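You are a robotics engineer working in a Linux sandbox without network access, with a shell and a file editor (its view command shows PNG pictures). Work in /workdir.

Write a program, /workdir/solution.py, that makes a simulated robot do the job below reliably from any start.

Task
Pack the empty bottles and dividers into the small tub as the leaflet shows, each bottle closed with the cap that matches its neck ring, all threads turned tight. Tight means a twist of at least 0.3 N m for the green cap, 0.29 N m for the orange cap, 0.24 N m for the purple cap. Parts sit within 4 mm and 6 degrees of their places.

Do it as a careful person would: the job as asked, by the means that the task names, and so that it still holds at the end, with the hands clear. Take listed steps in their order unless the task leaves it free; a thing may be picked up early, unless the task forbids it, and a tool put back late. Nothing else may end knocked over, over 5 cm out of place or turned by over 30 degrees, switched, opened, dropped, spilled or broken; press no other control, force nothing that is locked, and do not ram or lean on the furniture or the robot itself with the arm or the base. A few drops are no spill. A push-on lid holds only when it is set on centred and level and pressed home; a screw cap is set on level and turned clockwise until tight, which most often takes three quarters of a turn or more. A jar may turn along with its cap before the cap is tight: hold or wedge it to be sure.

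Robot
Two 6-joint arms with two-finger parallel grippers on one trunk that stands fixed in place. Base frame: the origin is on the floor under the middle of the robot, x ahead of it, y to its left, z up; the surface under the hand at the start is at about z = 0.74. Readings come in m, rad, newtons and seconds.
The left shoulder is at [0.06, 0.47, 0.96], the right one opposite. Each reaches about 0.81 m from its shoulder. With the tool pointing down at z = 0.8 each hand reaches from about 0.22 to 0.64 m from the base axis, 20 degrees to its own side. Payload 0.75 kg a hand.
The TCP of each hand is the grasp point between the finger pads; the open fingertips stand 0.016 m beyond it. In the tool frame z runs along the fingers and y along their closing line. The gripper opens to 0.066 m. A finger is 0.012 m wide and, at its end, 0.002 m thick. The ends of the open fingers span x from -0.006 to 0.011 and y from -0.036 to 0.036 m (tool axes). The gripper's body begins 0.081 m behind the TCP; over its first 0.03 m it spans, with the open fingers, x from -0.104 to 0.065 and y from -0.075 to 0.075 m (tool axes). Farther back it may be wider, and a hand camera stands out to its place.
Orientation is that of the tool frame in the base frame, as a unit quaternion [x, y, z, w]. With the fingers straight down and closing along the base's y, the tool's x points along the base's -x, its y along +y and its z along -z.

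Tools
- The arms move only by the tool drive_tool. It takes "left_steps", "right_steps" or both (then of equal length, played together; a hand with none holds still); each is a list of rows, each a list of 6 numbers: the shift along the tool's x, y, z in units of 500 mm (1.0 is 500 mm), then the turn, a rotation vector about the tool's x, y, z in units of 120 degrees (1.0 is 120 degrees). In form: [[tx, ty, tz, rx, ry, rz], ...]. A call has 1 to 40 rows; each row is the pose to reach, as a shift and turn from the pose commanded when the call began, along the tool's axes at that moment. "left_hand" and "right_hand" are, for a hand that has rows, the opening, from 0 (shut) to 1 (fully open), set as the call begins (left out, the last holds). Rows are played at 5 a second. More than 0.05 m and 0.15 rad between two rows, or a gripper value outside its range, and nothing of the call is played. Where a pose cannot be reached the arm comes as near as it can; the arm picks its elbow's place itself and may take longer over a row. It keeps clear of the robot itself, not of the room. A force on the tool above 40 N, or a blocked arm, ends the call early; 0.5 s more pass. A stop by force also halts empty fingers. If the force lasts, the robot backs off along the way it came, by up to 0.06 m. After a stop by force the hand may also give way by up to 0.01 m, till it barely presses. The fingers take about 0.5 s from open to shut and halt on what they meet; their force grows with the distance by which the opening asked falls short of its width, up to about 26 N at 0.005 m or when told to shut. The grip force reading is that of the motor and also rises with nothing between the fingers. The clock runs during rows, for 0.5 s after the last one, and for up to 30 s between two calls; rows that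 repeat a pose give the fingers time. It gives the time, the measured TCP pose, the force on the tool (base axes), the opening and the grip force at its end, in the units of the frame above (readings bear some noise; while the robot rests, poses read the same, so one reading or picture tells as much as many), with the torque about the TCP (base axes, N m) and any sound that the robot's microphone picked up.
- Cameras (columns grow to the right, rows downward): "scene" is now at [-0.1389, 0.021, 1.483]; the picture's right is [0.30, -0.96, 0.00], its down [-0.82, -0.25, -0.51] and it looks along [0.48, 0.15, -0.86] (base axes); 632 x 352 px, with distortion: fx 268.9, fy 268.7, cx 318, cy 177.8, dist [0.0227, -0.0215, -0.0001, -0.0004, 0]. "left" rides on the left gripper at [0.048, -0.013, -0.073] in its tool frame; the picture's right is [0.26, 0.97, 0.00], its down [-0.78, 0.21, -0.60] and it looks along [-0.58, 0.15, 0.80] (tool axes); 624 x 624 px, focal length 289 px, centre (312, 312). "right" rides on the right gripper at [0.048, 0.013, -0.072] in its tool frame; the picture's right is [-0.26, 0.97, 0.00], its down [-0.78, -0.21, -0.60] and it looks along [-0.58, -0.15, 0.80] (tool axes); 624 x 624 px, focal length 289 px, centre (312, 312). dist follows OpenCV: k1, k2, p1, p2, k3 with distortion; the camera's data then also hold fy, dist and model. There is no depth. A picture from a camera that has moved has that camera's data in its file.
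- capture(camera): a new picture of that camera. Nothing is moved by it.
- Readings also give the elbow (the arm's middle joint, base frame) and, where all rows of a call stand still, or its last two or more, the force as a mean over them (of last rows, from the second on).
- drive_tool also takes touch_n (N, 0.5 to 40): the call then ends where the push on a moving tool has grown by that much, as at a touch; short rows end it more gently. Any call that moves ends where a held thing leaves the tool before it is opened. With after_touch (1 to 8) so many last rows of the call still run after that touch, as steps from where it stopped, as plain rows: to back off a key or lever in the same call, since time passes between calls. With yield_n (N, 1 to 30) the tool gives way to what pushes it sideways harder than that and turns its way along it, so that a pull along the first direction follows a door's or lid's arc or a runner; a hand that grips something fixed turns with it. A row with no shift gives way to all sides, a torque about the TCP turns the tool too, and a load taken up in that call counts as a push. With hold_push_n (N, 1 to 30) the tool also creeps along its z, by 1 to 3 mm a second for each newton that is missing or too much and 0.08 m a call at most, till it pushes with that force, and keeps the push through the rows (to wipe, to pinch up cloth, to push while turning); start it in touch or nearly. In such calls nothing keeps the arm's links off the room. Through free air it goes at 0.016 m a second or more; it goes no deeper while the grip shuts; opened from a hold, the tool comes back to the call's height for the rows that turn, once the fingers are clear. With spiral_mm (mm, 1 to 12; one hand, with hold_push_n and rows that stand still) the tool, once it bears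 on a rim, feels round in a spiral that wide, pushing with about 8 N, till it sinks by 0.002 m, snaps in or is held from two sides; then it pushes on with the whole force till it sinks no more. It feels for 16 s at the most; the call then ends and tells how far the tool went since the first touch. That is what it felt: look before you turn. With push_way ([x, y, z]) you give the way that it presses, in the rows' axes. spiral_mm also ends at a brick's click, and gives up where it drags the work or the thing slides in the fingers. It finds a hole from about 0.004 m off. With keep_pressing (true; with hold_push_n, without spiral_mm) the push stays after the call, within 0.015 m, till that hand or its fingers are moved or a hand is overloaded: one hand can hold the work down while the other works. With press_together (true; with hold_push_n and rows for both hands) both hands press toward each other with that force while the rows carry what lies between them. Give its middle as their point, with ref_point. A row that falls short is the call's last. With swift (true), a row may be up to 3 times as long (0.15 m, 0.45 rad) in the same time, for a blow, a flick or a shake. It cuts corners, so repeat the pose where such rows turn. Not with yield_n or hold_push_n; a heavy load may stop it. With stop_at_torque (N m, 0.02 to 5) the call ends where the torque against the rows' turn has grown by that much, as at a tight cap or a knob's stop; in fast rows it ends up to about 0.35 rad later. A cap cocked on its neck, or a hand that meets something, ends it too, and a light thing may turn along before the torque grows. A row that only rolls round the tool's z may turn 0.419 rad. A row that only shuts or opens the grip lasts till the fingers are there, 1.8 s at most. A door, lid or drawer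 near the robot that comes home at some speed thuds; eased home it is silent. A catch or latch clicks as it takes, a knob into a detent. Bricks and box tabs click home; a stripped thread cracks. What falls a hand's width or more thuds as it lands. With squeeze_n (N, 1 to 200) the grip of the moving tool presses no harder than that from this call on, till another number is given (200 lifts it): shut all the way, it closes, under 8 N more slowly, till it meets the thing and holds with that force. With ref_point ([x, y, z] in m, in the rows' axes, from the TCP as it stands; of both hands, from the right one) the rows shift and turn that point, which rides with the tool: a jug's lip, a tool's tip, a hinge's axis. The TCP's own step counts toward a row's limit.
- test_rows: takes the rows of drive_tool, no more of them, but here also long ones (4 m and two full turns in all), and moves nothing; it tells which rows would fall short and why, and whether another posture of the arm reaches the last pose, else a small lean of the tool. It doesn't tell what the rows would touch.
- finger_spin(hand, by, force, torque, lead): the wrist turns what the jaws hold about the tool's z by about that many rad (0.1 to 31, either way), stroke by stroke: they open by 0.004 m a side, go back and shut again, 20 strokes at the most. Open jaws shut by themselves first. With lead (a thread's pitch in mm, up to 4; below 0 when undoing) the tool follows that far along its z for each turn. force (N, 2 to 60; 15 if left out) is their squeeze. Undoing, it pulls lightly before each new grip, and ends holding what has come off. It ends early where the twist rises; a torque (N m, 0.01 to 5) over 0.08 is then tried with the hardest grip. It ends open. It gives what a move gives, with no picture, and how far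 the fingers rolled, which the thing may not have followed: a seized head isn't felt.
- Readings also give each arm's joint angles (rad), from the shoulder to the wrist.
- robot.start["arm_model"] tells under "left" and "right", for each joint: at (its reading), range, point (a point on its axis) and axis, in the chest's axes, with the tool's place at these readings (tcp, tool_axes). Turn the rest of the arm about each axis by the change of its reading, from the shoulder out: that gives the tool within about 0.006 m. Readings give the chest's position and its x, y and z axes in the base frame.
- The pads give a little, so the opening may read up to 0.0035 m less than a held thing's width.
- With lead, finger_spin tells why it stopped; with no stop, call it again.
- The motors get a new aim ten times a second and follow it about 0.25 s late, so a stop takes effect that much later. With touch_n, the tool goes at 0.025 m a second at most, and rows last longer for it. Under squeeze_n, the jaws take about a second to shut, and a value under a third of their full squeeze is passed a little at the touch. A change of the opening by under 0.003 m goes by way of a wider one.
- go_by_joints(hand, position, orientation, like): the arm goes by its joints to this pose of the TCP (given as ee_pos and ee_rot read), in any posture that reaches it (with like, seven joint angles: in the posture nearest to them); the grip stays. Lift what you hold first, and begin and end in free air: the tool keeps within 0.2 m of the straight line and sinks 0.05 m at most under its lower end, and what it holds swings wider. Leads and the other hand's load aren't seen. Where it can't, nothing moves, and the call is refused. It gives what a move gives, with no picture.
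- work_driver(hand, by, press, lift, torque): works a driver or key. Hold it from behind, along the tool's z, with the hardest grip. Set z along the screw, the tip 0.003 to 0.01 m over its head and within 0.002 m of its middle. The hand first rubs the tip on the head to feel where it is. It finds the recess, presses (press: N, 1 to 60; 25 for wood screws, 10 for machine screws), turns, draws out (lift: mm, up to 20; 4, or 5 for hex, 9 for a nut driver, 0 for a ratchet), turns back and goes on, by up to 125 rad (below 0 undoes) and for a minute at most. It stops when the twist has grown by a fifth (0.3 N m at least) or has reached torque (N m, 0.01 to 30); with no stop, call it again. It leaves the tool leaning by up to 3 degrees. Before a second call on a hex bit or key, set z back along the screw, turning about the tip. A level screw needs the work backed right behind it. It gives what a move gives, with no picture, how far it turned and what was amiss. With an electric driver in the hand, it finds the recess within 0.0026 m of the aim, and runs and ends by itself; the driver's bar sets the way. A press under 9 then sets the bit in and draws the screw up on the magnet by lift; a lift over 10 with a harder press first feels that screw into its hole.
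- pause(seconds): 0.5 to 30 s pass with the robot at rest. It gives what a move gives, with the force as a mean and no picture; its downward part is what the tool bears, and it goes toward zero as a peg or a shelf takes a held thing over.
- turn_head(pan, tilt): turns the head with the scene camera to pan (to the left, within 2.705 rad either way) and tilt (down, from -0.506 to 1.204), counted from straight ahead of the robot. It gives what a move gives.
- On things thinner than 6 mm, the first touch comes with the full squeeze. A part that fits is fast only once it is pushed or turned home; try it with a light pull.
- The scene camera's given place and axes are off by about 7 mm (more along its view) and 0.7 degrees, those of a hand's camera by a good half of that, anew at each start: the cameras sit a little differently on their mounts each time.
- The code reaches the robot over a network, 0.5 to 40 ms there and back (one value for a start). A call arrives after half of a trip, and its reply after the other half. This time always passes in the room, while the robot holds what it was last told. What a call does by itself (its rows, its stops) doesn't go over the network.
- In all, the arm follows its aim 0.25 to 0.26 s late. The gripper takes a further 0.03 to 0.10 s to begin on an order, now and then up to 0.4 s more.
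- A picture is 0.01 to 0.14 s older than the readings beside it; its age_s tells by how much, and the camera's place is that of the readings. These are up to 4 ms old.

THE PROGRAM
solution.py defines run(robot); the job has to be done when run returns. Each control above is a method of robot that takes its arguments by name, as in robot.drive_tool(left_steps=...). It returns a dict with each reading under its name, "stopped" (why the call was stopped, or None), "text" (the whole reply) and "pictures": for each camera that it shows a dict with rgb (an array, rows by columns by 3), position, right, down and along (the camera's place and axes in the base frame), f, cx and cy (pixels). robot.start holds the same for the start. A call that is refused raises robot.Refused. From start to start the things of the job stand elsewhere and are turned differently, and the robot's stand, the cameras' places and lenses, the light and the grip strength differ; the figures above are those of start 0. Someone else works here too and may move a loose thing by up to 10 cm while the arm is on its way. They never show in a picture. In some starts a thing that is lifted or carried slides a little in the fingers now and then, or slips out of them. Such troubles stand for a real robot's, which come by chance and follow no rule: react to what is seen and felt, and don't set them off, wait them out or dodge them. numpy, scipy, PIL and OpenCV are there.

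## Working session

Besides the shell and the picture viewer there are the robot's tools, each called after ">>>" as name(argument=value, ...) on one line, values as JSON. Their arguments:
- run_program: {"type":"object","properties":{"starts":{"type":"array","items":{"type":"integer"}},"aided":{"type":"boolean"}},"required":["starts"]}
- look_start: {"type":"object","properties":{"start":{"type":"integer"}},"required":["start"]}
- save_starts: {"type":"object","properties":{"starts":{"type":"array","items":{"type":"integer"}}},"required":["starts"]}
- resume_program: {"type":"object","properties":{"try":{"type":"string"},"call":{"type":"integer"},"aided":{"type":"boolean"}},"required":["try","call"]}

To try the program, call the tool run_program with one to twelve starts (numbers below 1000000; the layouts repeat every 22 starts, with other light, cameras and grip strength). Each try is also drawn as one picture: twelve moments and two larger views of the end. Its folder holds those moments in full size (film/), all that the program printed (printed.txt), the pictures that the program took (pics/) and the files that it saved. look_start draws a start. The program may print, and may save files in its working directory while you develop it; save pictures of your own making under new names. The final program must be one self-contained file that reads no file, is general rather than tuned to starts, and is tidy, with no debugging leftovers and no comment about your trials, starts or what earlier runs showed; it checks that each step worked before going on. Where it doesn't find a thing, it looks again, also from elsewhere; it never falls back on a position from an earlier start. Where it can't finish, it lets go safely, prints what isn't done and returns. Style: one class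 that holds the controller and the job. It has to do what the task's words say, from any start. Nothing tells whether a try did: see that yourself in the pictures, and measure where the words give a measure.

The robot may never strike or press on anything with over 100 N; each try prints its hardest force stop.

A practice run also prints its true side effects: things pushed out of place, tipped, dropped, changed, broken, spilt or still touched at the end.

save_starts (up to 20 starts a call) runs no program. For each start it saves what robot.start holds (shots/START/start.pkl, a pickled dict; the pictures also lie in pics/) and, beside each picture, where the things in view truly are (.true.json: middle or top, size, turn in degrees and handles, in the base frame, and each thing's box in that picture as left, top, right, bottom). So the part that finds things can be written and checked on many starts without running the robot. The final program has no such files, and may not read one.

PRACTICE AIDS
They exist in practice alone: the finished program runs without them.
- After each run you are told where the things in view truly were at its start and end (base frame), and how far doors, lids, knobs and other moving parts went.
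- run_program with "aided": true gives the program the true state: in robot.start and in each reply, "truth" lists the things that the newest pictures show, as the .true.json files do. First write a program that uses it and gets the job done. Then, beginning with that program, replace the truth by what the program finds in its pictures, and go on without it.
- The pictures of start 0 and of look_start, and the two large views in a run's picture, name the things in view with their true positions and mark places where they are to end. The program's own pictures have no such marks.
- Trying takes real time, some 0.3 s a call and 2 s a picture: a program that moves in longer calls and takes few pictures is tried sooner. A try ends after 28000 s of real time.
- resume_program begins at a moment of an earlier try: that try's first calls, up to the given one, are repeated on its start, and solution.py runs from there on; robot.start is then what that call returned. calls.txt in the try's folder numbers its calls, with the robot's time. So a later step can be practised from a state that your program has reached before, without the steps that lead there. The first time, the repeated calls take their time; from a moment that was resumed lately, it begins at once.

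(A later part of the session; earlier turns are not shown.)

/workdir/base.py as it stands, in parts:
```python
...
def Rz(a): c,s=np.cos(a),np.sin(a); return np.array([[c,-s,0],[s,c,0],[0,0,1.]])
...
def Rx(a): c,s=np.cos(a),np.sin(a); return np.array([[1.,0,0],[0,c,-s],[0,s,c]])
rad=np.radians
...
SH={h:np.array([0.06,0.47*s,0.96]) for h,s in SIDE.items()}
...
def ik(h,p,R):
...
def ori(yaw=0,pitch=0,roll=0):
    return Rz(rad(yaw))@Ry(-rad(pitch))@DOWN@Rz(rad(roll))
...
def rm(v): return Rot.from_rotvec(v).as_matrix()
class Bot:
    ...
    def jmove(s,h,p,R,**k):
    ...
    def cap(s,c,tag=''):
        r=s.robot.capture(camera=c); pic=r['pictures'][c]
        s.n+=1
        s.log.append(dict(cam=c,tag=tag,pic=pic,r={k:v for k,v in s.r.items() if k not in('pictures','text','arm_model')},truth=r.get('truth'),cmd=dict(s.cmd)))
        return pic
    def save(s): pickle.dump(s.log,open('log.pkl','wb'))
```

>>> run_program(starts=[0])

```text
start 0: the program ran to its end; ended at 20 s after 18 calls; force stops 0; side effects: none; picture: runs/005_start0/film.png
truly, at the start (base frame, m): small tub middle [0.526, 0.101, 0.785], turned 82.0 degrees; long divider middle [0.393, 0.102, 0.796], turned -103.0 degrees; short divider middle [0.323, 0.117, 0.796], turned -103.0 degrees; short divider middle [0.358, 0.11, 0.796], turned -103.0 degrees; small lime bottle middle [0.494, 0.287, 0.767], turned 95.0 degrees; small lime bottle middle [0.571, -0.322, 0.767], turned 89.0 degrees; small peach bottle middle [0.483, -0.188, 0.767], turned -92.0 degrees; small peach bottle middle [0.53, 0.51, 0.767], turned -90.0 degrees; small cherry bottle middle [0.533, 0.383, 0.767], turned 90.0 degrees; small cherry bottle middle [0.522, -0.071, 0.767], turned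 90.0 degrees; green cap middle [0.326, -0.209, 0.747], turned -88.0 degrees; green cap middle [0.363, 0.238, 0.747], turned -87.0 degrees; orange cap middle [0.303, 0.454, 0.747], turned -90.0 degrees; orange cap middle [0.306, -0.049, 0.747], turned -93.0 degrees; purple cap middle [0.358, -0.283, 0.747], turned -91.0 degrees; purple cap middle [0.329, 0.388, 0.747], turned -91.0 degrees
truly, at the end (base frame, m): small tub middle [0.526, 0.101, 0.785], turned 82.0 degrees; long divider middle [0.393, 0.102, 0.796], turned -103.0 degrees; short divider middle [0.323, 0.117, 0.796], turned -103.0 degrees; short divider middle [0.358, 0.11, 0.796], turned -103.0 degrees; small lime bottle middle [0.494, 0.287, 0.767], turned 95.0 degrees; small lime bottle middle [0.571, -0.322, 0.767], turned 89.0 degrees; small peach bottle middle [0.483, -0.188, 0.767], turned -92.0 degrees; small peach bottle middle [0.53, 0.51, 0.767], turned -90.0 degrees; small cherry bottle middle [0.533, 0.383, 0.767], turned 90.0 degrees; small cherry bottle middle [0.522, -0.071, 0.767], turned 90.0 degrees; green cap middle [0.326, -0.209, 0.747], turned -88.0 degrees; green cap middle [0.363, 0.238, 0.747], turned -87.0 degrees; orange cap middle [0.303, 0.454, 0.747], turned -90.0 degrees; orange cap middle [0.306, -0.049, 0.747], turned -93.0 degrees; purple cap middle [0.358, -0.283, 0.747], turned -91.0 degrees; purple cap middle [0.329, 0.388, 0.747], turned -91.0 degrees
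t=3.4 right p=[ 0.3011 -0.401   1.0487] dp=[ 1.1 -1.  -1.3] dr=[ 0.7  0.3 -0.2] F=[10.0, 4.1, 6.2] T=[-0.17, 0.26, -0.01] w=0.066 gf=0.1 
t=5.8 left p=[0.5446 0.2002 1.0492] dp=[-5.4  0.2 -0.8] dr=[0.4 0.4 0.4] F=[-12.2, 7.6, -4.4] T=[0.12, 0.4, 0.06] w=0.066 gf=0.1 
t=7.3 left p=[0.6166 0.1674 1.0201] dp=[-3.4 -2.6  0.1] dr=[ 0.3  0.3 -0. ] F=[-12.1, 7.2, -0.9] T=[0.19, 0.4, 0.08] w=0.066 gf=0.0 
t=8.7 left p=[0.6567 0.1994 0.9999] dp=[-3.3 -0.6 -0.1] dr=[ 0.4  0.5 -0. ] F=[-17.8, 7.0, -1.7] T=[0.19, 0.37, -0.03] w=0.066 gf=0.1 
t=10.3 left p=[0.6674 0.1234 0.9786] dp=[-2.6  3.4 -1.4] dr=[0.3 0.5 0.3] F=[-18.8, 10.9, -0.7] T=[0.27, 0.31, -0.04] w=0.066 gf=0.1 
t=11.7 left p=[0.6608 0.1032 0.9258] dp=[0.8 3.2 5.8] dr=[-0.1 -0.2  0.2] F=[2.1, -0.3, 4.5] T=[0.16, 0.38, 0.02] w=0.066 gf=0.1 
t=13.3 left p=[0.6584 0.2008 0.8942] dp=[ -1.6   0.8 -25.8] dr=[ 1.2  2.2 -0.2] F=[18.4, -9.2, -3.7] T=[0.24, 0.38, -0.05] w=0.066 gf=0.0 
t=15.3 left p=[0.5549 0.1999 1.034 ] dp=[  4.9  -0.1 -16. ] dr=[0.8 1.2 0.2] F=[16.0, -8.5, 1.1] T=[-0.3, -0.29, -0.02] w=0.066 gf=0.0 
t=18.7 left p=[0.302  0.5011 1.0469] dp=[ 2.   1.1 -3.1] dr=[-0.2  0.1  0.2] F=[11.8, 1.3, 3.6] T=[0.15, -0.38, 0.04] w=0.066 gf=0.0
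```

```bash
cd /workdir; ls runs/005_start0 runs/005_start0/pics; cat runs/005_start0/printed.txt | cut -c1-100 | head -3; python3 -c "
from PIL import Image
import glob
fs=sorted(glob.glob('runs/005_start0/pics/*left.png'))[1:7]
W=Image.new('RGB',(624*3,624*2))
for i,f in enumerate(fs): W.paste(Image.open(f).rotate(180),(624*(i%3),624*(i//3)))
W.save('v/a.png')"
```

```text
runs/005_start0:
calls.txt
film
film.png
log.pkl
pics
printed.txt
solution.py

runs/005_start0/pics:
000_left.json
000_left.png
000_right.json
000_right.png
000_scene.json
000_scene.png
004_left.json
004_left.png
006_left.json
006_left.png
008_left.json
008_left.png
010_left.json
010_left.png
013_left.json
013_left.png
015_left.json
015_left.png
017_left.json
017_left.png
021_scene.json
021_scene.png
t=3.4 right p=[ 0.3011 -0.401   1.0487] dp=[ 1.1 -1.  -1.3] dr=[ 0.7  0.3 -0.2] F=[10.0, 4.1, 6.2] T
t=5.8 left p=[0.5446 0.2002 1.0492] dp=[-5.4  0.2 -0.8] dr=[0.4 0.4 0.4] F=[-12.2, 7.6, -4.4] T=[0.1
t=7.3 left p=[0.6166 0.1674 1.0201] dp=[-3.4 -2.6  0.1] dr=[ 0.3  0.3 -0. ] F=[-12.1, 7.2, -0.9] T=[
```

View /workdir/v/a.png

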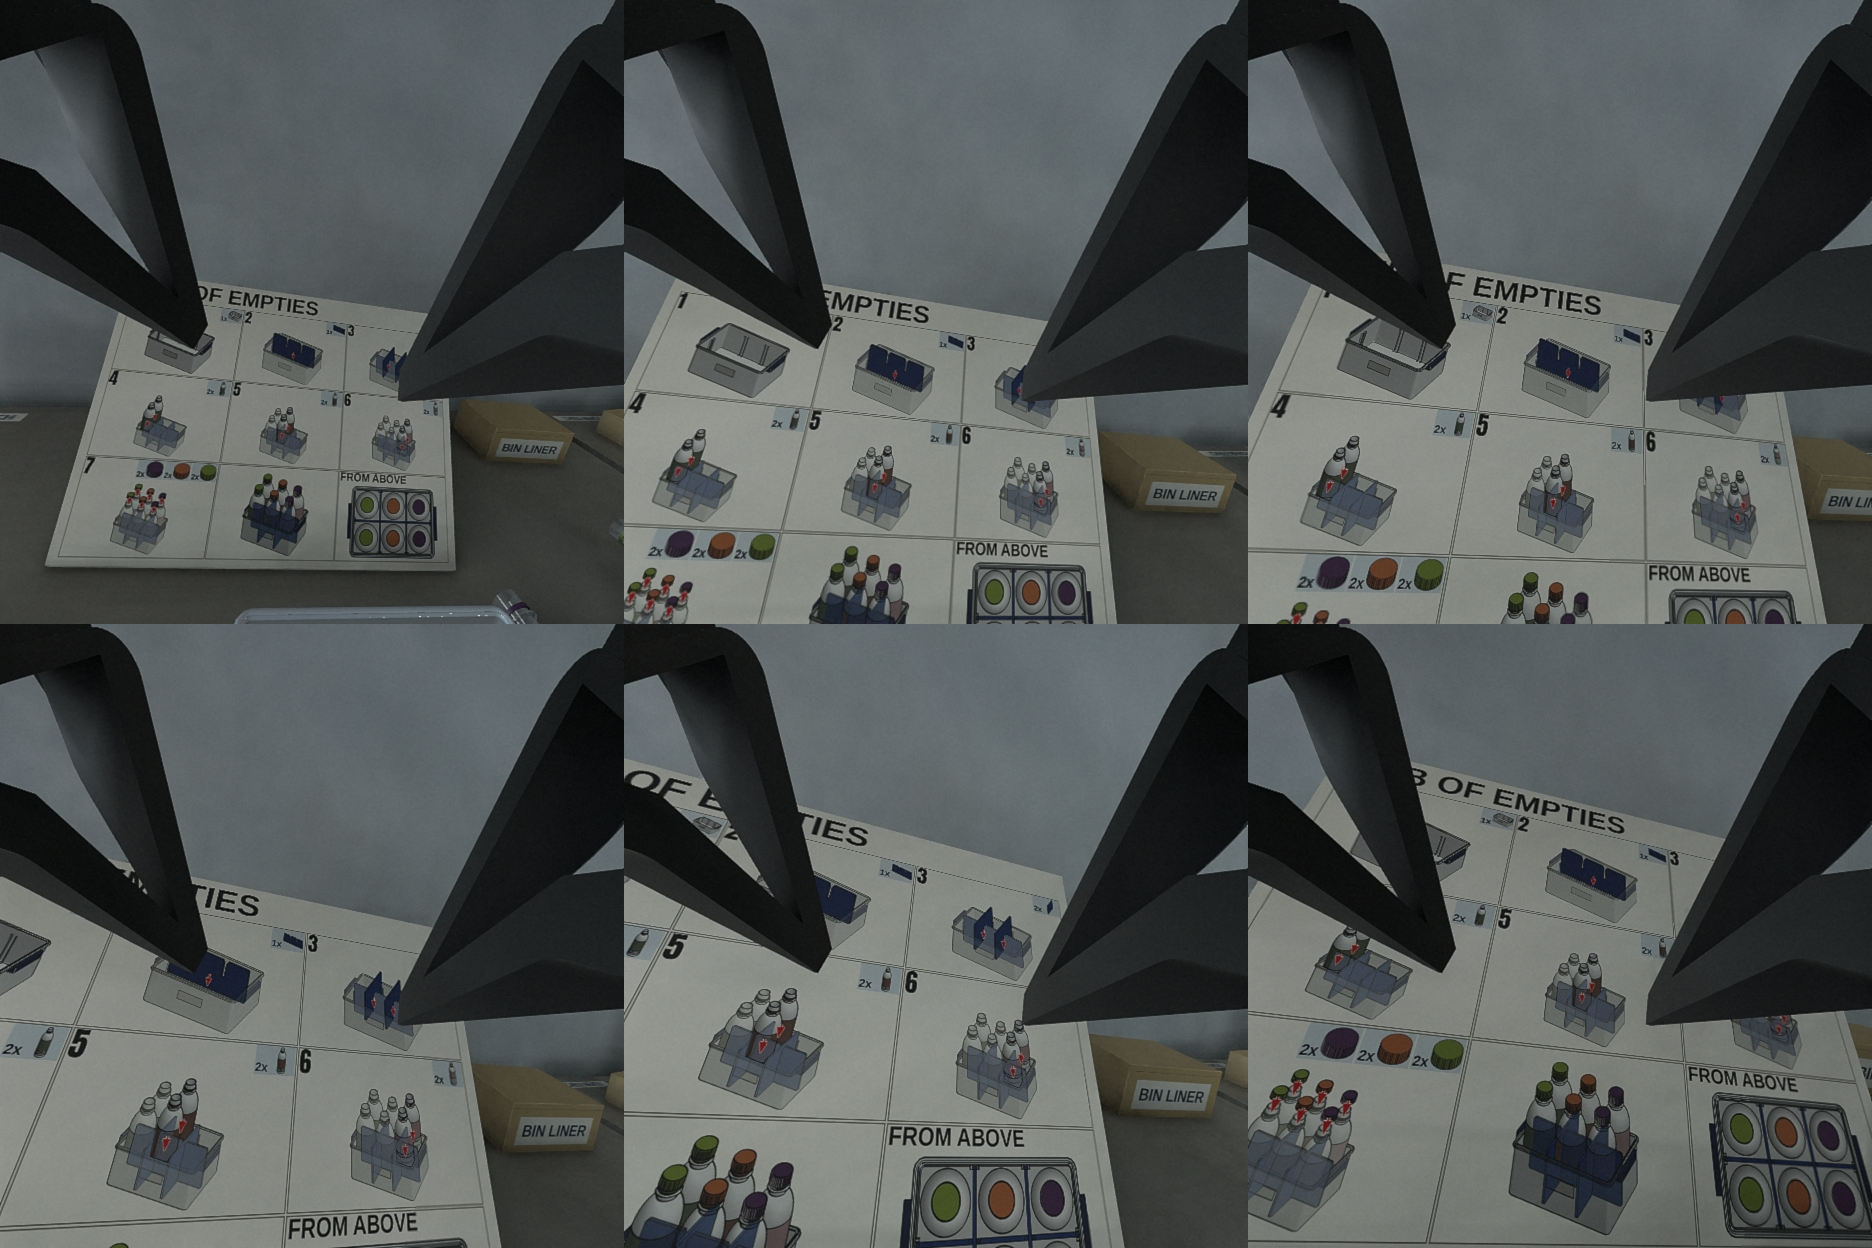

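```bash
cd /workdir; python3 -c "
from PIL import Image, ImageEnhance
import glob
fs=sorted(glob.glob('runs/005_start0/pics/*left.png'))[1:7]
I=[ImageEnhance.Brightness(Image.open(f).rotate(180)).enhance(1.7) for f in fs]
W=Image.new('RGB',(1800,1200))
for i,(k,b) in enumerate([(1,(50,300,200,450)),(2,(255,300,405,450)),(4,(290,260,440,410)),(5,(440,440,624,624)),(5,(240,420,420,600)),(0,(320,450,470,600))]):
    W.paste(I[k].crop(b).resize((600,600),Image.LANCZOS),(600*(i%3),600*(i//3)))
W.save('v/a.png')"
```

```text
(no output)
```

View /workdir/v/a.png

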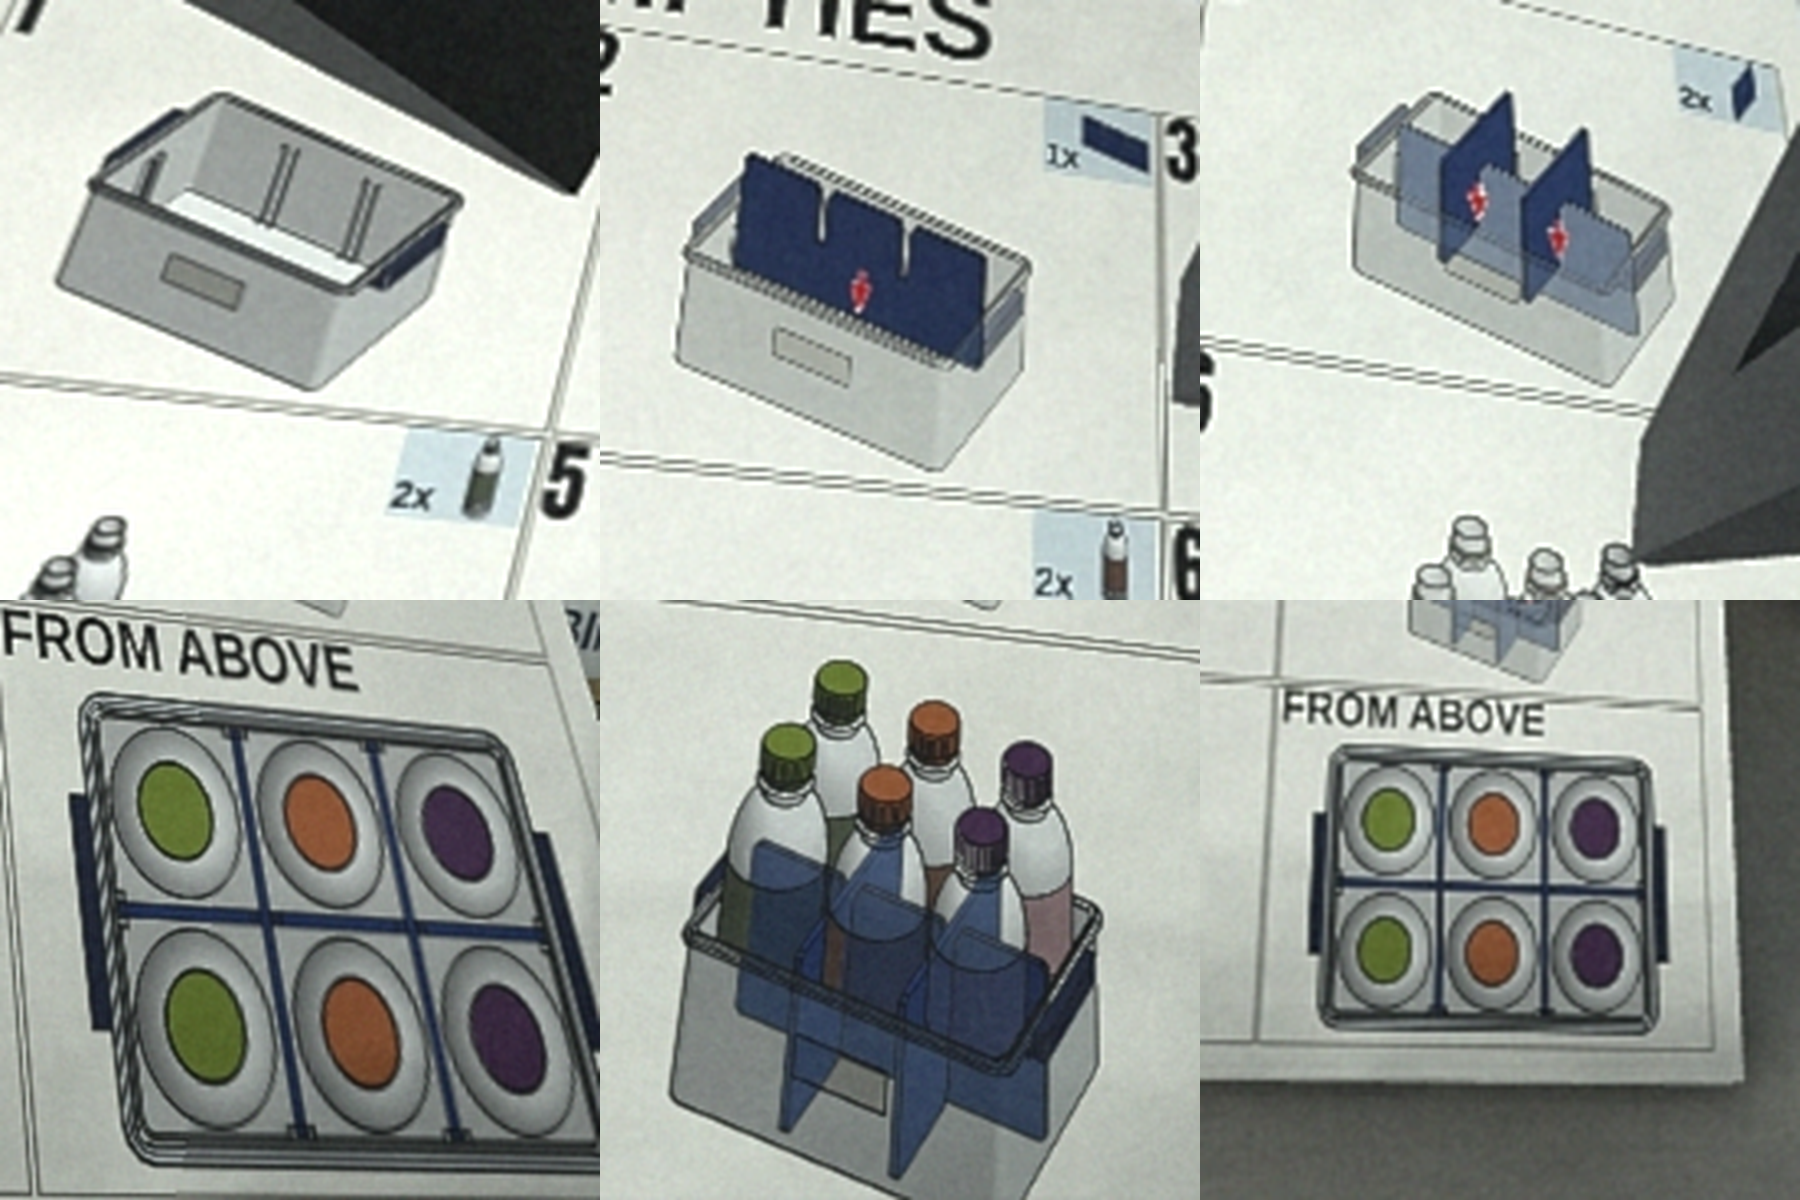

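```bash
cd /workdir; cat >> base.py <<'E'
CAMP={'left':np.array([0.048,-0.013,-0.073]),'right':np.array([0.048,0.013,-0.072])}
def radial(h,p): return np.degrees(np.arctan2(p[1]-SH[h][1],p[0]-SH[h][0]))
E
cp base.py solution.py; cat >> solution.py <<'E'
def run(robot):
    b=Bot(robot)
    T={t['name']:t for t in robot.start['truth']}
    tub=np.array(T['small tub']['centre']); ld=np.array(T['long divider']['centre'])
    b.jmove('right',[0.3,-0.4,1.05],ori())
    def go(h,p,y,pi,ro=0):
        if not ik(h,p,ori(y,pi,ro)): print('no',p); return
        b.jmove(h,p,ori(y,pi,ro)); b.cap(h)
    y=radial('left',tub)
    u=np.array([np.cos(rad(y)),np.sin(rad(y)),0])
    go('left',tub-0.10*u+[0,0,0.17],y,0)
    go('left',tub-0.05*u+[0,0,0.12],y,0)
    go('left',tub-0.02*u+[0,0,0.09],y,0)
    go('left',tub+[0,0,0.09],y,10)
    go('left',tub+[0,0,0.09],y,10,-60)
    go('left',ld+[-0.1,0,0.12],0,0)
    go('left',ld+[-0.1,0,0.085],0,10)
    go('left',ld+[-0.05,0.12,0.085],-60,0)
    go('left',[0.42,0.38,0.88],0,0)
    go('left',[0.46,0.38,0.83],0,0)
    go('left',[0.46,0.51,0.83],0,0)
    go('left',[0.33,0.388,0.80],0,0)
    b.jmove('left',[0.3,0.5,1.05],ori())
    robot.turn_head(pan=0.1,tilt=0.8)
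    b.cap('scene'); b.save()
E
cat > mont.py <<'E'
import sys,glob
from PIL import Image, ImageEnhance, ImageDraw
def mont(fs,out='v/a.png',cols=3,sz=624,br=1.4):
    W=Image.new('RGB',(sz*cols,sz*((len(fs)+cols-1)//cols)))
    for i,f in enumerate(fs):
        im=Image.open(f).convert('RGB')
        if 'scene' not in f: im=im.rotate(180)
        im=ImageEnhance.Brightness(im).enhance(br)
        im=im.resize((sz,int(sz*im.size[1]/im.size[0])),Image.LANCZOS)
        ImageDraw.Draw(im).text((5,5),f.split('/')[-1],fill=(255,255,0))
        W.paste(im,(sz*(i%cols),sz*(i//cols)))
    W.save(out)
if __name__=='__main__':
    fs=sorted(glob.glob(sys.argv[1]))
    if len(sys.argv)>2: fs=eval('fs[%s]'%sys.argv[2])
    mont(fs,cols=int(sys.argv[3]) if len(sys.argv)>3 else 3,sz=int(sys.argv[4]) if len(sys.argv)>4 else 624)
E
```

```text
(no output)
```

>>> run_program(starts=[0], aided=true)

```text
start 0: the program ran to its end; ended at 31 s after 28 calls; force stops 0; side effects: none; picture: runs/006_start0/film.png
truly, at the start (base frame, m): small tub middle [0.526, 0.101, 0.785], turned 82.0 degrees; long divider middle [0.393, 0.102, 0.796], turned -103.0 degrees; short divider middle [0.323, 0.117, 0.796], turned -103.0 degrees; short divider middle [0.358, 0.11, 0.796], turned -103.0 degrees; small lime bottle middle [0.494, 0.287, 0.767], turned 95.0 degrees; small lime bottle middle [0.571, -0.322, 0.767], turned 89.0 degrees; small peach bottle middle [0.483, -0.188, 0.767], turned -92.0 degrees; small peach bottle middle [0.53, 0.51, 0.767], turned -90.0 degrees; small cherry bottle middle [0.533, 0.383, 0.767], turned 90.0 degrees; small cherry bottle middle [0.522, -0.071, 0.767], turned 90.0 degrees; green cap middle [0.326, -0.209, 0.747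], turned -88.0 degrees; green cap middle [0.363, 0.238, 0.747], turned -87.0 degrees; orange cap middle [0.303, 0.454, 0.747], turned -90.0 degrees; orange cap middle [0.306, -0.049, 0.747], turned -93.0 degrees; purple cap middle [0.358, -0.283, 0.747], turned -91.0 degrees; purple cap middle [0.329, 0.388, 0.747], turned -91.0 degrees
truly, at the end (base frame, m): small tub middle [0.526, 0.101, 0.785], turned 82.0 degrees; long divider middle [0.393, 0.102, 0.796], turned -103.0 degrees; short divider middle [0.323, 0.117, 0.796], turned -103.0 degrees; short divider middle [0.358, 0.11, 0.796], turned -103.0 degrees; small lime bottle middle [0.494, 0.287, 0.767], turned 95.0 degrees; small lime bottle middle [0.571, -0.322, 0.767], turned 89.0 degrees; small peach bottle middle [0.483, -0.188, 0.767], turned -92.0 degrees; small peach bottle middle [0.53, 0.51, 0.767], turned -90.0 degrees; small cherry bottle middle [0.533, 0.383, 0.767], turned 90.0 degrees; small cherry bottle middle [0.522, -0.071, 0.767], turned 90.0 degrees; green cap middle [0.326, -0.209, 0.747], turned -88.0 degrees; green cap middle [0.363, 0.238, 0.747], turned -87.0 degrees; orange cap middle [0.303, 0.454, 0.747], turned -90.0 degrees; orange cap middle [0.306, -0.049, 0.747], turned -93.0 degrees; purple cap middle [0.358, -0.283, 0.747], turned -91.0 degrees; purple cap middle [0.329, 0.388, 0.747], turned -91.0 degrees
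t=3.4 right p=[ 0.3017 -0.401   1.0485] dp=[ 1.7 -1.  -1.5] dr=[0.5 0.6 0. ] F=[10.1, 4.1, 6.1] T=[-0.17, 0.26, -0.01] w=0.066 gf=0.1 
t=5.9 left p=[0.4444 0.1633 0.9574] dp=[-3.2022  0.2211  2.4   ] dr=[ 0.4 -0.   0.3] F=[-9.1, 7.8, -1.9] T=[0.17, 0.35, 0.03] w=0.066 gf=0.1 
t=7.3 left p=[0.4833 0.1316 0.9068] dp=[-3.5011 -0.4395  1.8   ] dr=[ 0.3 -0.1  0.2] F=[-17.5, 14.8, -2.1] T=[-0.05, 0.11, 0.02] w=0.066 gf=0.2 
t=8.7 left p=[0.5082 0.1124 0.8773] dp=[-2.1204 -1.0158  2.3   ] dr=[ 0.1 -0.3  0.1] F=[-23.4, 17.9, -3.4] T=[-0.29, -0.27, 0.04] w=0.066 gf=0.0 
t=10.1 left p=[0.5221 0.1023 0.8526] dp=[ -3.9   1.3 -22.4] dr=[1.8 1.8 0. ] F=[22.5, -18.9, -2.7] T=[0.25, 0.31, 0.04] w=0.066 gf=0.1 
t=12.7 left p=[0.5241 0.1032 0.8553] dp=[ -1.9   2.2 -19.7] dr=[ 1.5  1.6 -0.1] F=[17.5, -14.0, -1.3] T=[0.25, 0.16, -0.03] w=0.066 gf=0.1 
t=15.0 left p=[0.2904 0.1066 0.9068] dp=[-2.6  4.6 -9.2] dr=[ 1.7  0.5 -0. ] F=[9.1, -14.5, -1.0] T=[0.28, 0.27, 0.0] w=0.066 gf=0.1 
t=16.4 left p=[0.2919 0.1071 0.8747] dp=[-1.1  5.1 -6.3] dr=[ 1.5  0.6 -0.1] F=[7.5, -12.0, -1.0] T=[0.33, 0.19, 0.1] w=0.066 gf=0.0 
t=19.2 left p=[0.3426 0.2208 0.8722] dp=[-0.4 -1.2 -8.8] dr=[1.1 0.5 0.3] F=[9.5, -10.1, -4.7] T=[-0.03, -0.1, -0.02] w=0.066 gf=0.1 
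t=21.8 left p=[0.4205 0.3788 0.8729] dp=[ 0.5 -1.2 -7.1] dr=[ 0.2  1.  -0.6] F=[13.4, -3.0, -2.6] T=[0.13, 0.32, -0.08] w=0.066 gf=0.0 
t=23.2 left p=[0.4601 0.3798 0.8322] dp=[ 0.1 -0.2  2.2] dr=[0.  0.1 0. ] F=[-10.6, 1.6, 3.0] T=[0.14, 0.37, -0.03] w=0.066 gf=0.1 
t=25.0 left p=[0.4608 0.5054 0.825 ] dp=[ 0.8 -4.6 -5. ] dr=[-0.5  0.7 -0. ] F=[10.7, 1.0, -1.0] T=[0.01, 0.37, -0.03] w=0.066 gf=0.1 
t=26.9 left p=[0.3308 0.389  0.7972] dp=[ 0.8  1.  -2.8] dr=[0.2 0.8 0. ] F=[10.9, -2.3, -6.2] T=[0.07, 0.36, -0.01] w=0.066 gf=0.0 
t=29.5 left p=[0.301  0.4984 1.045 ] dp=[ 1.  -1.6 -5. ] dr=[-0.5  1.   0.1] F=[1.6, -0.8, -8.2] T=[0.03, -0.41, 0.04] w=0.066 gf=0.0
```

```bash
cd /workdir; python3 mont.py 'runs/006_start0/pics/*left.png' 1:7; cp v/a.png v/b.png;  python3 mont.py 'runs/006_start0/pics/*left.png' 7:13
```

```text
(no output)
```

View /workdir/v/b.png

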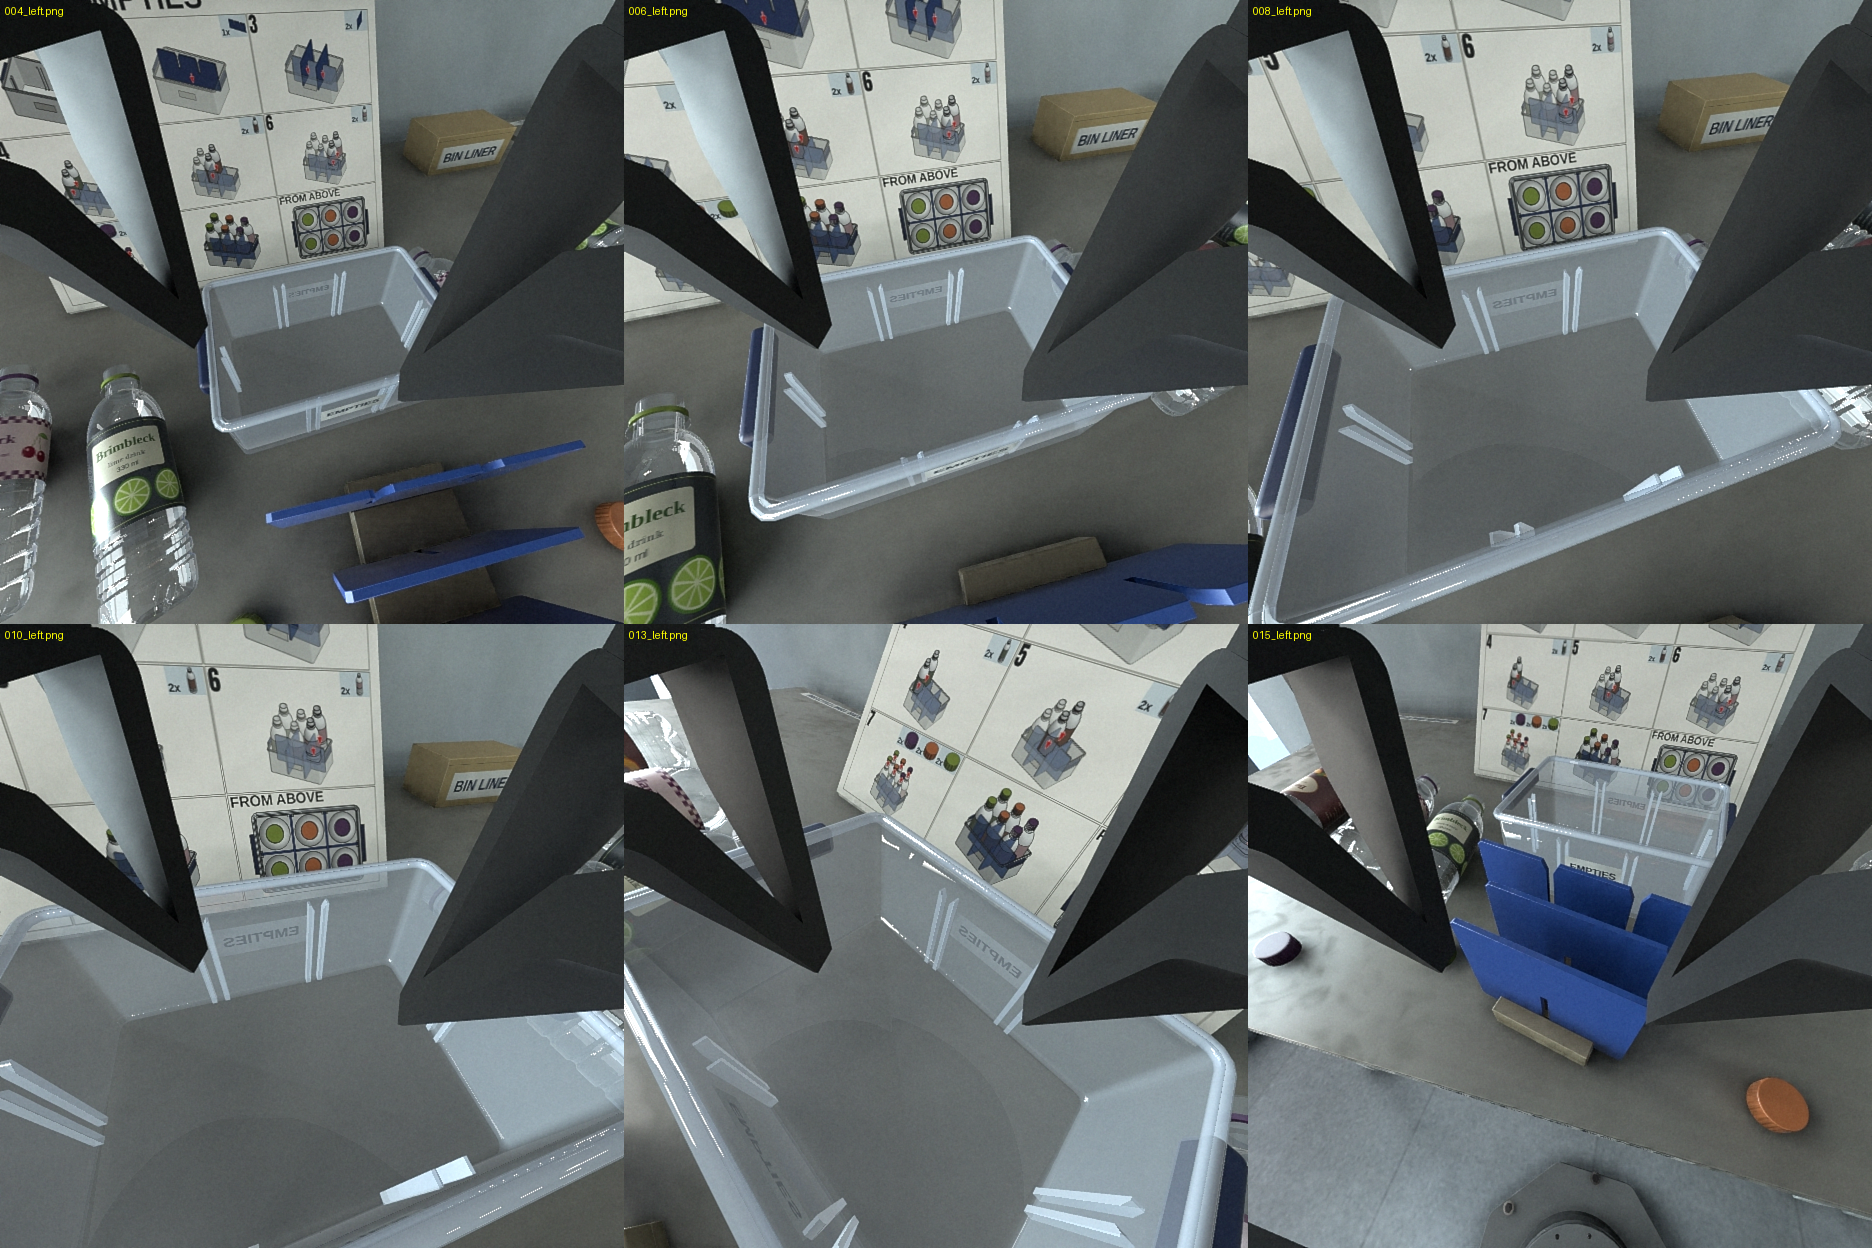

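View /workdir/v/a.png

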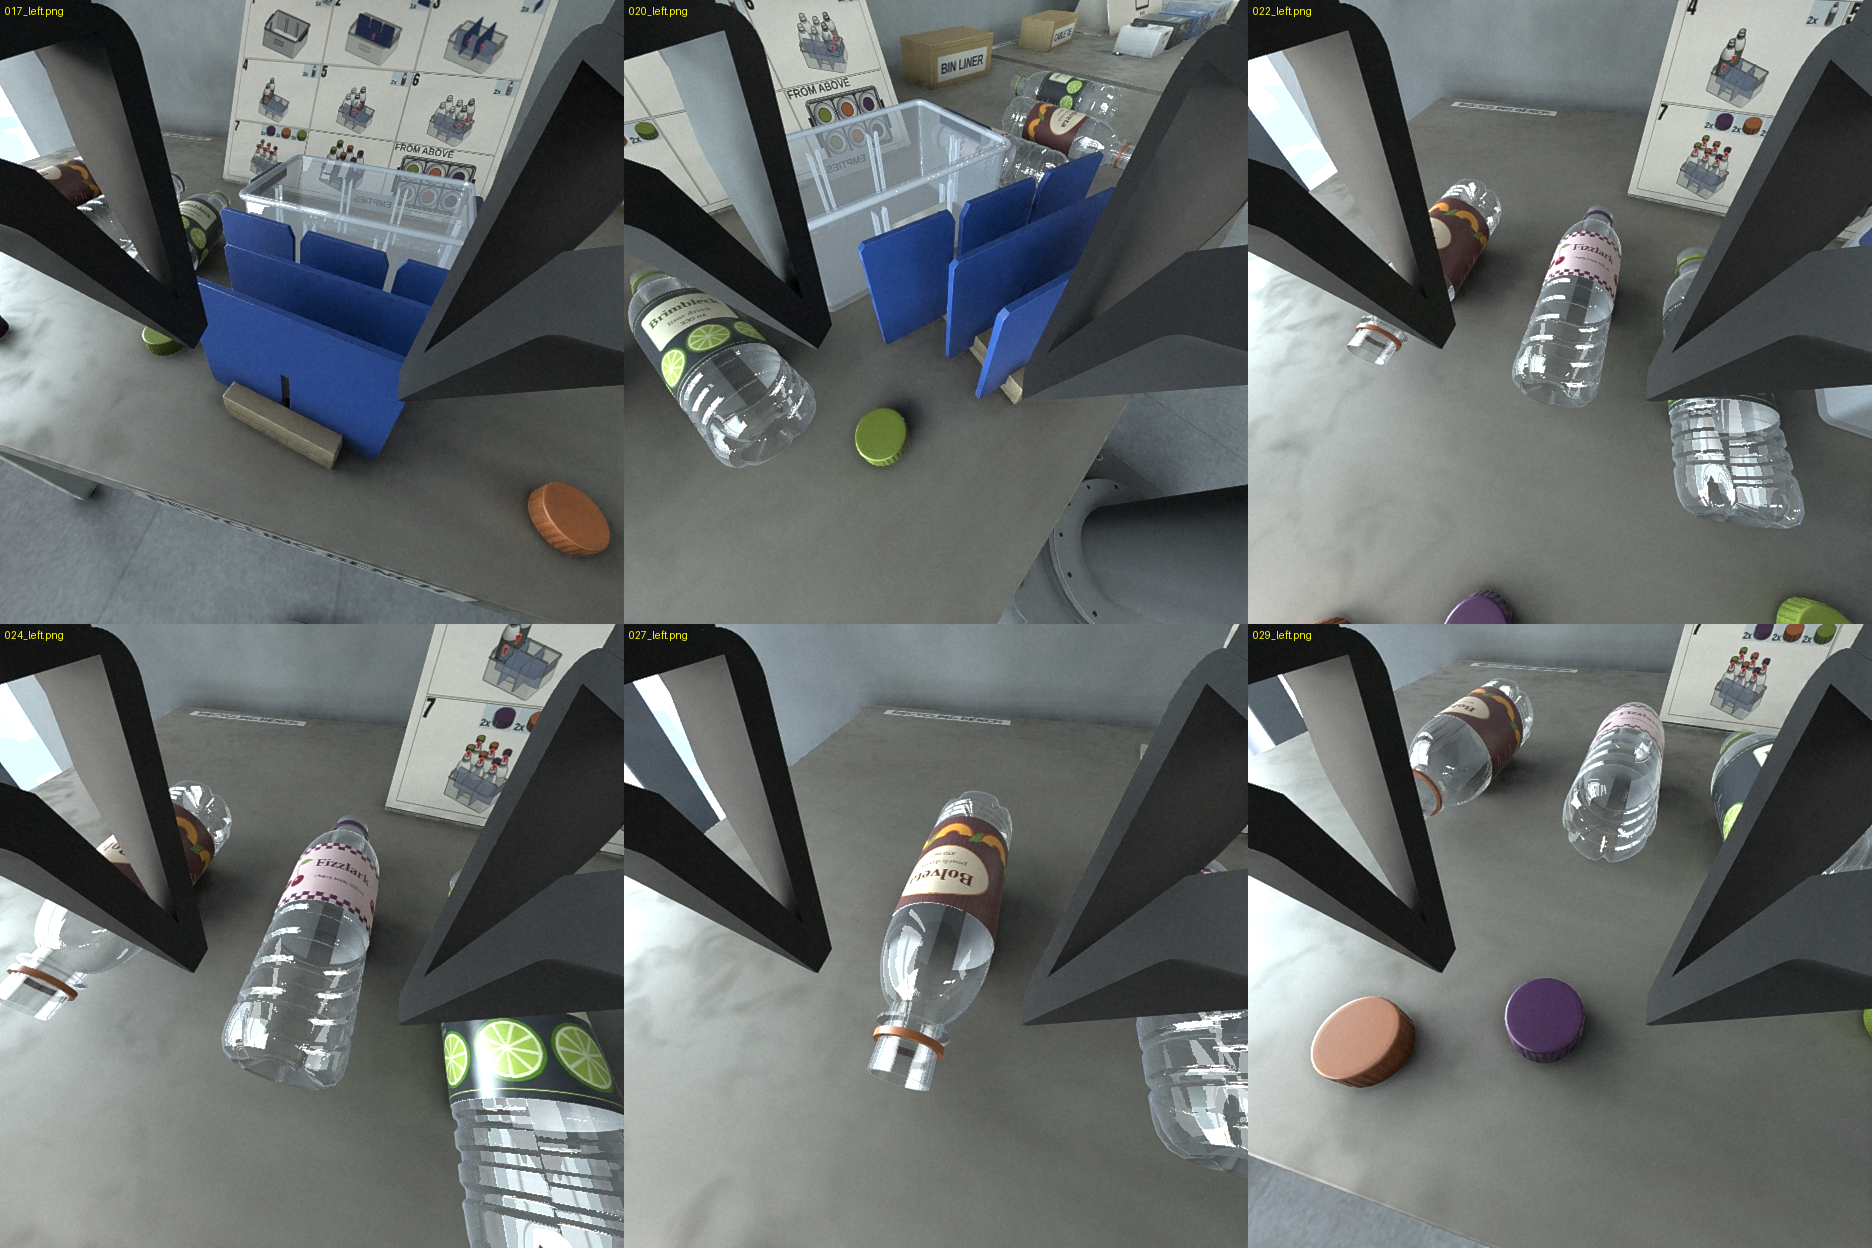

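```bash
cd /workdir; cat > boxfit.py <<'E'
import json,pickle,itertools
from base import *
from scipy.optimize import least_squares
def corners(t):
    s=np.array(t['size'])/2
    C=np.array(list(itertools.product([-1,1],repeat=3)))*s
    R=Rz(rad(t['yaw']))@Rx(rad(t['tilt']))
    return C@R.T+t['centre']
def camRT(p): return np.array([p['right'],p['down'],p['along']]).T,np.array(p['position'])
def proj(P,R,c,p):
    X=(P-c)@R; u=X[:,:2]/X[:,2:]
    if 'dist' in p:
        k=p['dist']; r2=(u**2).sum(1,keepdims=True); u=u*(1+k[0]*r2+k[1]*r2*r2)
    return u*[p['f'],p.get('fy',p['f'])]+[p['cx'],p['cy']]
def fit(s,cam):
    p=json.load(open(f'shots/{s}/pics/000_{cam}.json')); T=json.load(open(f'shots/{s}/pics/000_{cam}.true.json'))['things']
    R,c=camRT(p); W,H=(632,352) if cam=='scene' else (624,624)
    def res(x):
        o=[]
        for t in T:
            u=proj(corners(t),rm(x[:3])@R,c+x[3:],p); b=np.r_[u.min(0),u.max(0)]; B=np.array(t['box'])
            ok=(B>0)&(B<[W-1,H-1,W-1,H-1])
            o+=list((b-B)[ok]*(0.3 if 'bottle' in t['name'] or 'tub' in t['name'] else 1))
        return o
    r=least_squares(res,np.zeros(6),loss='soft_l1',x_scale=0.01)
    return r.x,np.std(r.fun),len(r.fun),R,c
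if __name__=='__main__':
  for s in list(range(10))+[22,23]:
    st=pickle.load(open(f'shots/{s}/start.pkl','rb'))
    for cam in('left','right','scene'):
        x,sd,n,R,c=fit(s,cam)
        e=''
        if cam!='scene':
            tcp=np.array(st[cam+'_ee_pos']); e=((c+x[3:]+rm(x[:3])@(tcp-c)-tcp)*1000).round(1)
        print(s,cam,np.degrees(x[:3]).round(2),(x[3:]*1000).round(1),round(sd,2),n,'tcp err',e)
E
python3 boxfit.py; python3 -c "
import pickle
L=pickle.load(open('runs/006_start0/log.pkl','rb'));print(L[0]['truth'][0],L[0]['pic'].keys())"; ls runs/006_start0/pics | head -8
```

```text
{'name': 'small tub', 'centre': [0.526, 0.101, 0.785], 'size': [0.221, 0.132, 0.09], 'yaw': 82.0, 'tilt': 0, 'foot_top_z': [0.74, 0.83]} dict_keys(['position', 'right', 'down', 'along', 'f', 'cx', 'cy', 'age_s', 'rgb'])
000_left.json
000_left.png
000_right.json
000_right.png
000_scene.json
000_scene.png
004_left.json
004_left.pngTraceback (most recent call last):
  File "/workdir/boxfit.py", line 31, in <module>
    x,sd,n,R,c=fit(s,cam)
               ~~~^^^^^^^
  File "/workdir/boxfit.py", line 25, in fit
    r=least_squares(res,np.zeros(6),loss='soft_l1',x_scale=0.01)
    return func(*args, **kwargs)
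    vector_fun = VectorFunction(
        fun_wrapped,
    ...<6 lines>...
        workers=workers
    )
    self._update_fun()
    ~~~~~~~~~~~~~~~~^^
    self.f = self.fun_wrapped(xp_copy(self.x))
             ~~~~~~~~~~~~~~~~^^^^^^^^^^^^^^^^^
    return np.atleast_1d(self.fun(x))
                         ~~~~~~~~^^^
    return self.f(x, *self.args, **self.kwargs)
           ~~~~~~^^^^^^^^^^^^^^^^^^^^^^^^^^^^^^
  File "/workdir/boxfit.py", line 21, in res
    u=proj(corners(t),rm(x[:3])@R,c+x[3:],p); b=np.r_[u.min(0),u.max(0)]; B=np.array(t['box'])
                                                                                     ~^^^^^^^
KeyError: 'box'
```

```bash
cd /workdir; sed -i "s/        for t in T:/        for t in [t for t in T if 'box' in t]:/" boxfit.py; python3 boxfit.py 2>&1 | tail -40
```

```text
0 left [ 0.06 -6.04 -1.55] [-27.5  -2.4   0.3] 13.15 32 tcp err [-19.8  -3.8   5.8]
0 right [-1.48 -0.98 -3.15] [-5.4  7.6  8.8] 7.13 43 tcp err [-5.1  3.  10.1]
0 scene [-1.01 -1.93 -0.77] [-20.9   7.5  -6.8] 1.01 64 tcp err 
1 left [-2.23  1.07  0.4 ] [-3.9  0.6  4.5] 5.35 44 tcp err [-5.4 -1.9  3.1]
1 right [-1.48 -0.15 -0.3 ] [4.2 8.7 3.3] 9.44 46 tcp err [4.3 6.6 3.8]
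1 scene [-0.26 -0.74  0.01] [ 4.4  2.9 -7.5] 1.41 64 tcp err 
2 left [ 1.31 -0.86 -2.43] [-6.2  0.9  5. ] 6.27 51 tcp err [-4.5  0.5  6. ]
2 right [-0.36 -1.67  3.55] [ 2.9 -8.6  3.2] 9.42 37 tcp err [ 5.7 -6.   4.7]
2 scene [ 0.53 -2.47 -0.13] [-27.7  -3.1 -13.3] 0.89 64 tcp err 
3 left [ 2.7  -6.06 -1.55] [-11.  -14.    2.2] 6.23 42 tcp err [ -3.2 -12.1   8.4]
3 right [-0.9   3.08 -4.69] [ 1.5  3.1 12. ] 6.34 51 tcp err [-3.8 -1.7  9.9]
3 scene [-0.17 -0.37 -0.17] [-21.4   5.4  -1. ] 0.79 64 tcp err 
4 left [-4.49 -1.76 -6.34] [ 6.8 47.1  6.9] 7.21 37 tcp err [ 9.9 36.   7.8]
4 right [-3.19 -0.21 -1.56] [-1.8 13.3  1.5] 3.7 46 tcp err [-1.9  8.   2.6]
4 scene [ 0.06 -0.36 -0.95] [-10.4 -11.7   8.4] 1.33 64 tcp err 
5 left [-1.75 -0.9   1.07] [-18.5  -6.7  16.1] 4.48 32 tcp err [-17.5  -8.1  16.5]
5 right [-1.88 -0.41  0.88] [-5.5  4.4  5.3] 8.33 46 tcp err [-4.7  2.8  6.1]
5 scene [-0.6  -1.55  0.27] [-24.6   1.8 -13.3] 0.8 64 tcp err 
6 left [ 1.3  -0.46 -6.12] [-5.2  7.6 14.9] 10.45 37 tcp err [-3.3  4.  15.6]
6 right [-4.44  0.46 -0.51] [ 7.  -3.8  6.6] 5.17 51 tcp err [ 6.3 -9.9  7.6]
6 scene [-0.31 -0.6   0.37] [-6.5  3.6 -0.1] 0.81 64 tcp err 
7 left [0.19 0.76 0.97] [ 4.6 -9.5  3.4] 3.51 33 tcp err [ 3.4 -8.5  2.8]
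7 right [ 2.55  3.19 -1.14] [ 5.6  0.8 11.9] 7.24 51 tcp err [1.1 3.2 8.8]
7 scene [ 0.79 -0.41 -0.08] [ -6.8  -5.4 -12.4] 0.88 64 tcp err 
8 left [ 2.95 -2.79  2.25] [ -1.1 -12.5   2.8] 4.92 37 tcp err [ 1.7 -6.9  6.1]
8 right [10.36 -1.62 -0.35] [ -7.  -63.7  20.3] 24.47 37 tcp err [ -5.  -50.8  20.4]
8 scene [ 0.02 -0.96 -0.07] [-12.4   3.8 -17. ] 1.31 64 tcp err 
9 left [ 1.52 -0.34 -2.65] [-0.5 -0.7  1.7] 5.38 51 tcp err [ 0.5 -1.   2.4]
9 right [-0.53 -0.09 -2.47] [-6.  -1.2  3.9] 3.43 39 tcp err [-6.6 -3.9  4.1]
9 scene [-0.71 -0.86 -0.2 ] [-16.4  10.   -0.8] 1.26 64 tcp err 
22 left [-0.58 -0.45 -0.49] [ 2.1 -6.5  6.1] 5.76 50 tcp err [ 2.7 -7.6  6.3]
22 right [-0.54 -0.81 -3.53] [-2.6  6.3  5.5] 4.61 47 tcp err [-2.4  2.7  6.3]
22 scene [-0.09 -0.89 -0.29] [-19.6  -5.9  -7.8] 0.85 64 tcp err 
23 left [-3.15  1.19  0.87] [-0.6 -1.5 10.6] 6.21 47 tcp err [-2.3 -4.8  9. ]
23 right [-3.3  -2.11 -0.66] [-1.8 15.9  4.6] 18.33 44 tcp err [ 0.6 11.2  7.4]
23 scene [-0.26 -1.07 -0.56] [-12.3   5.2 -18.2] 1.8 64 tcp err 
```

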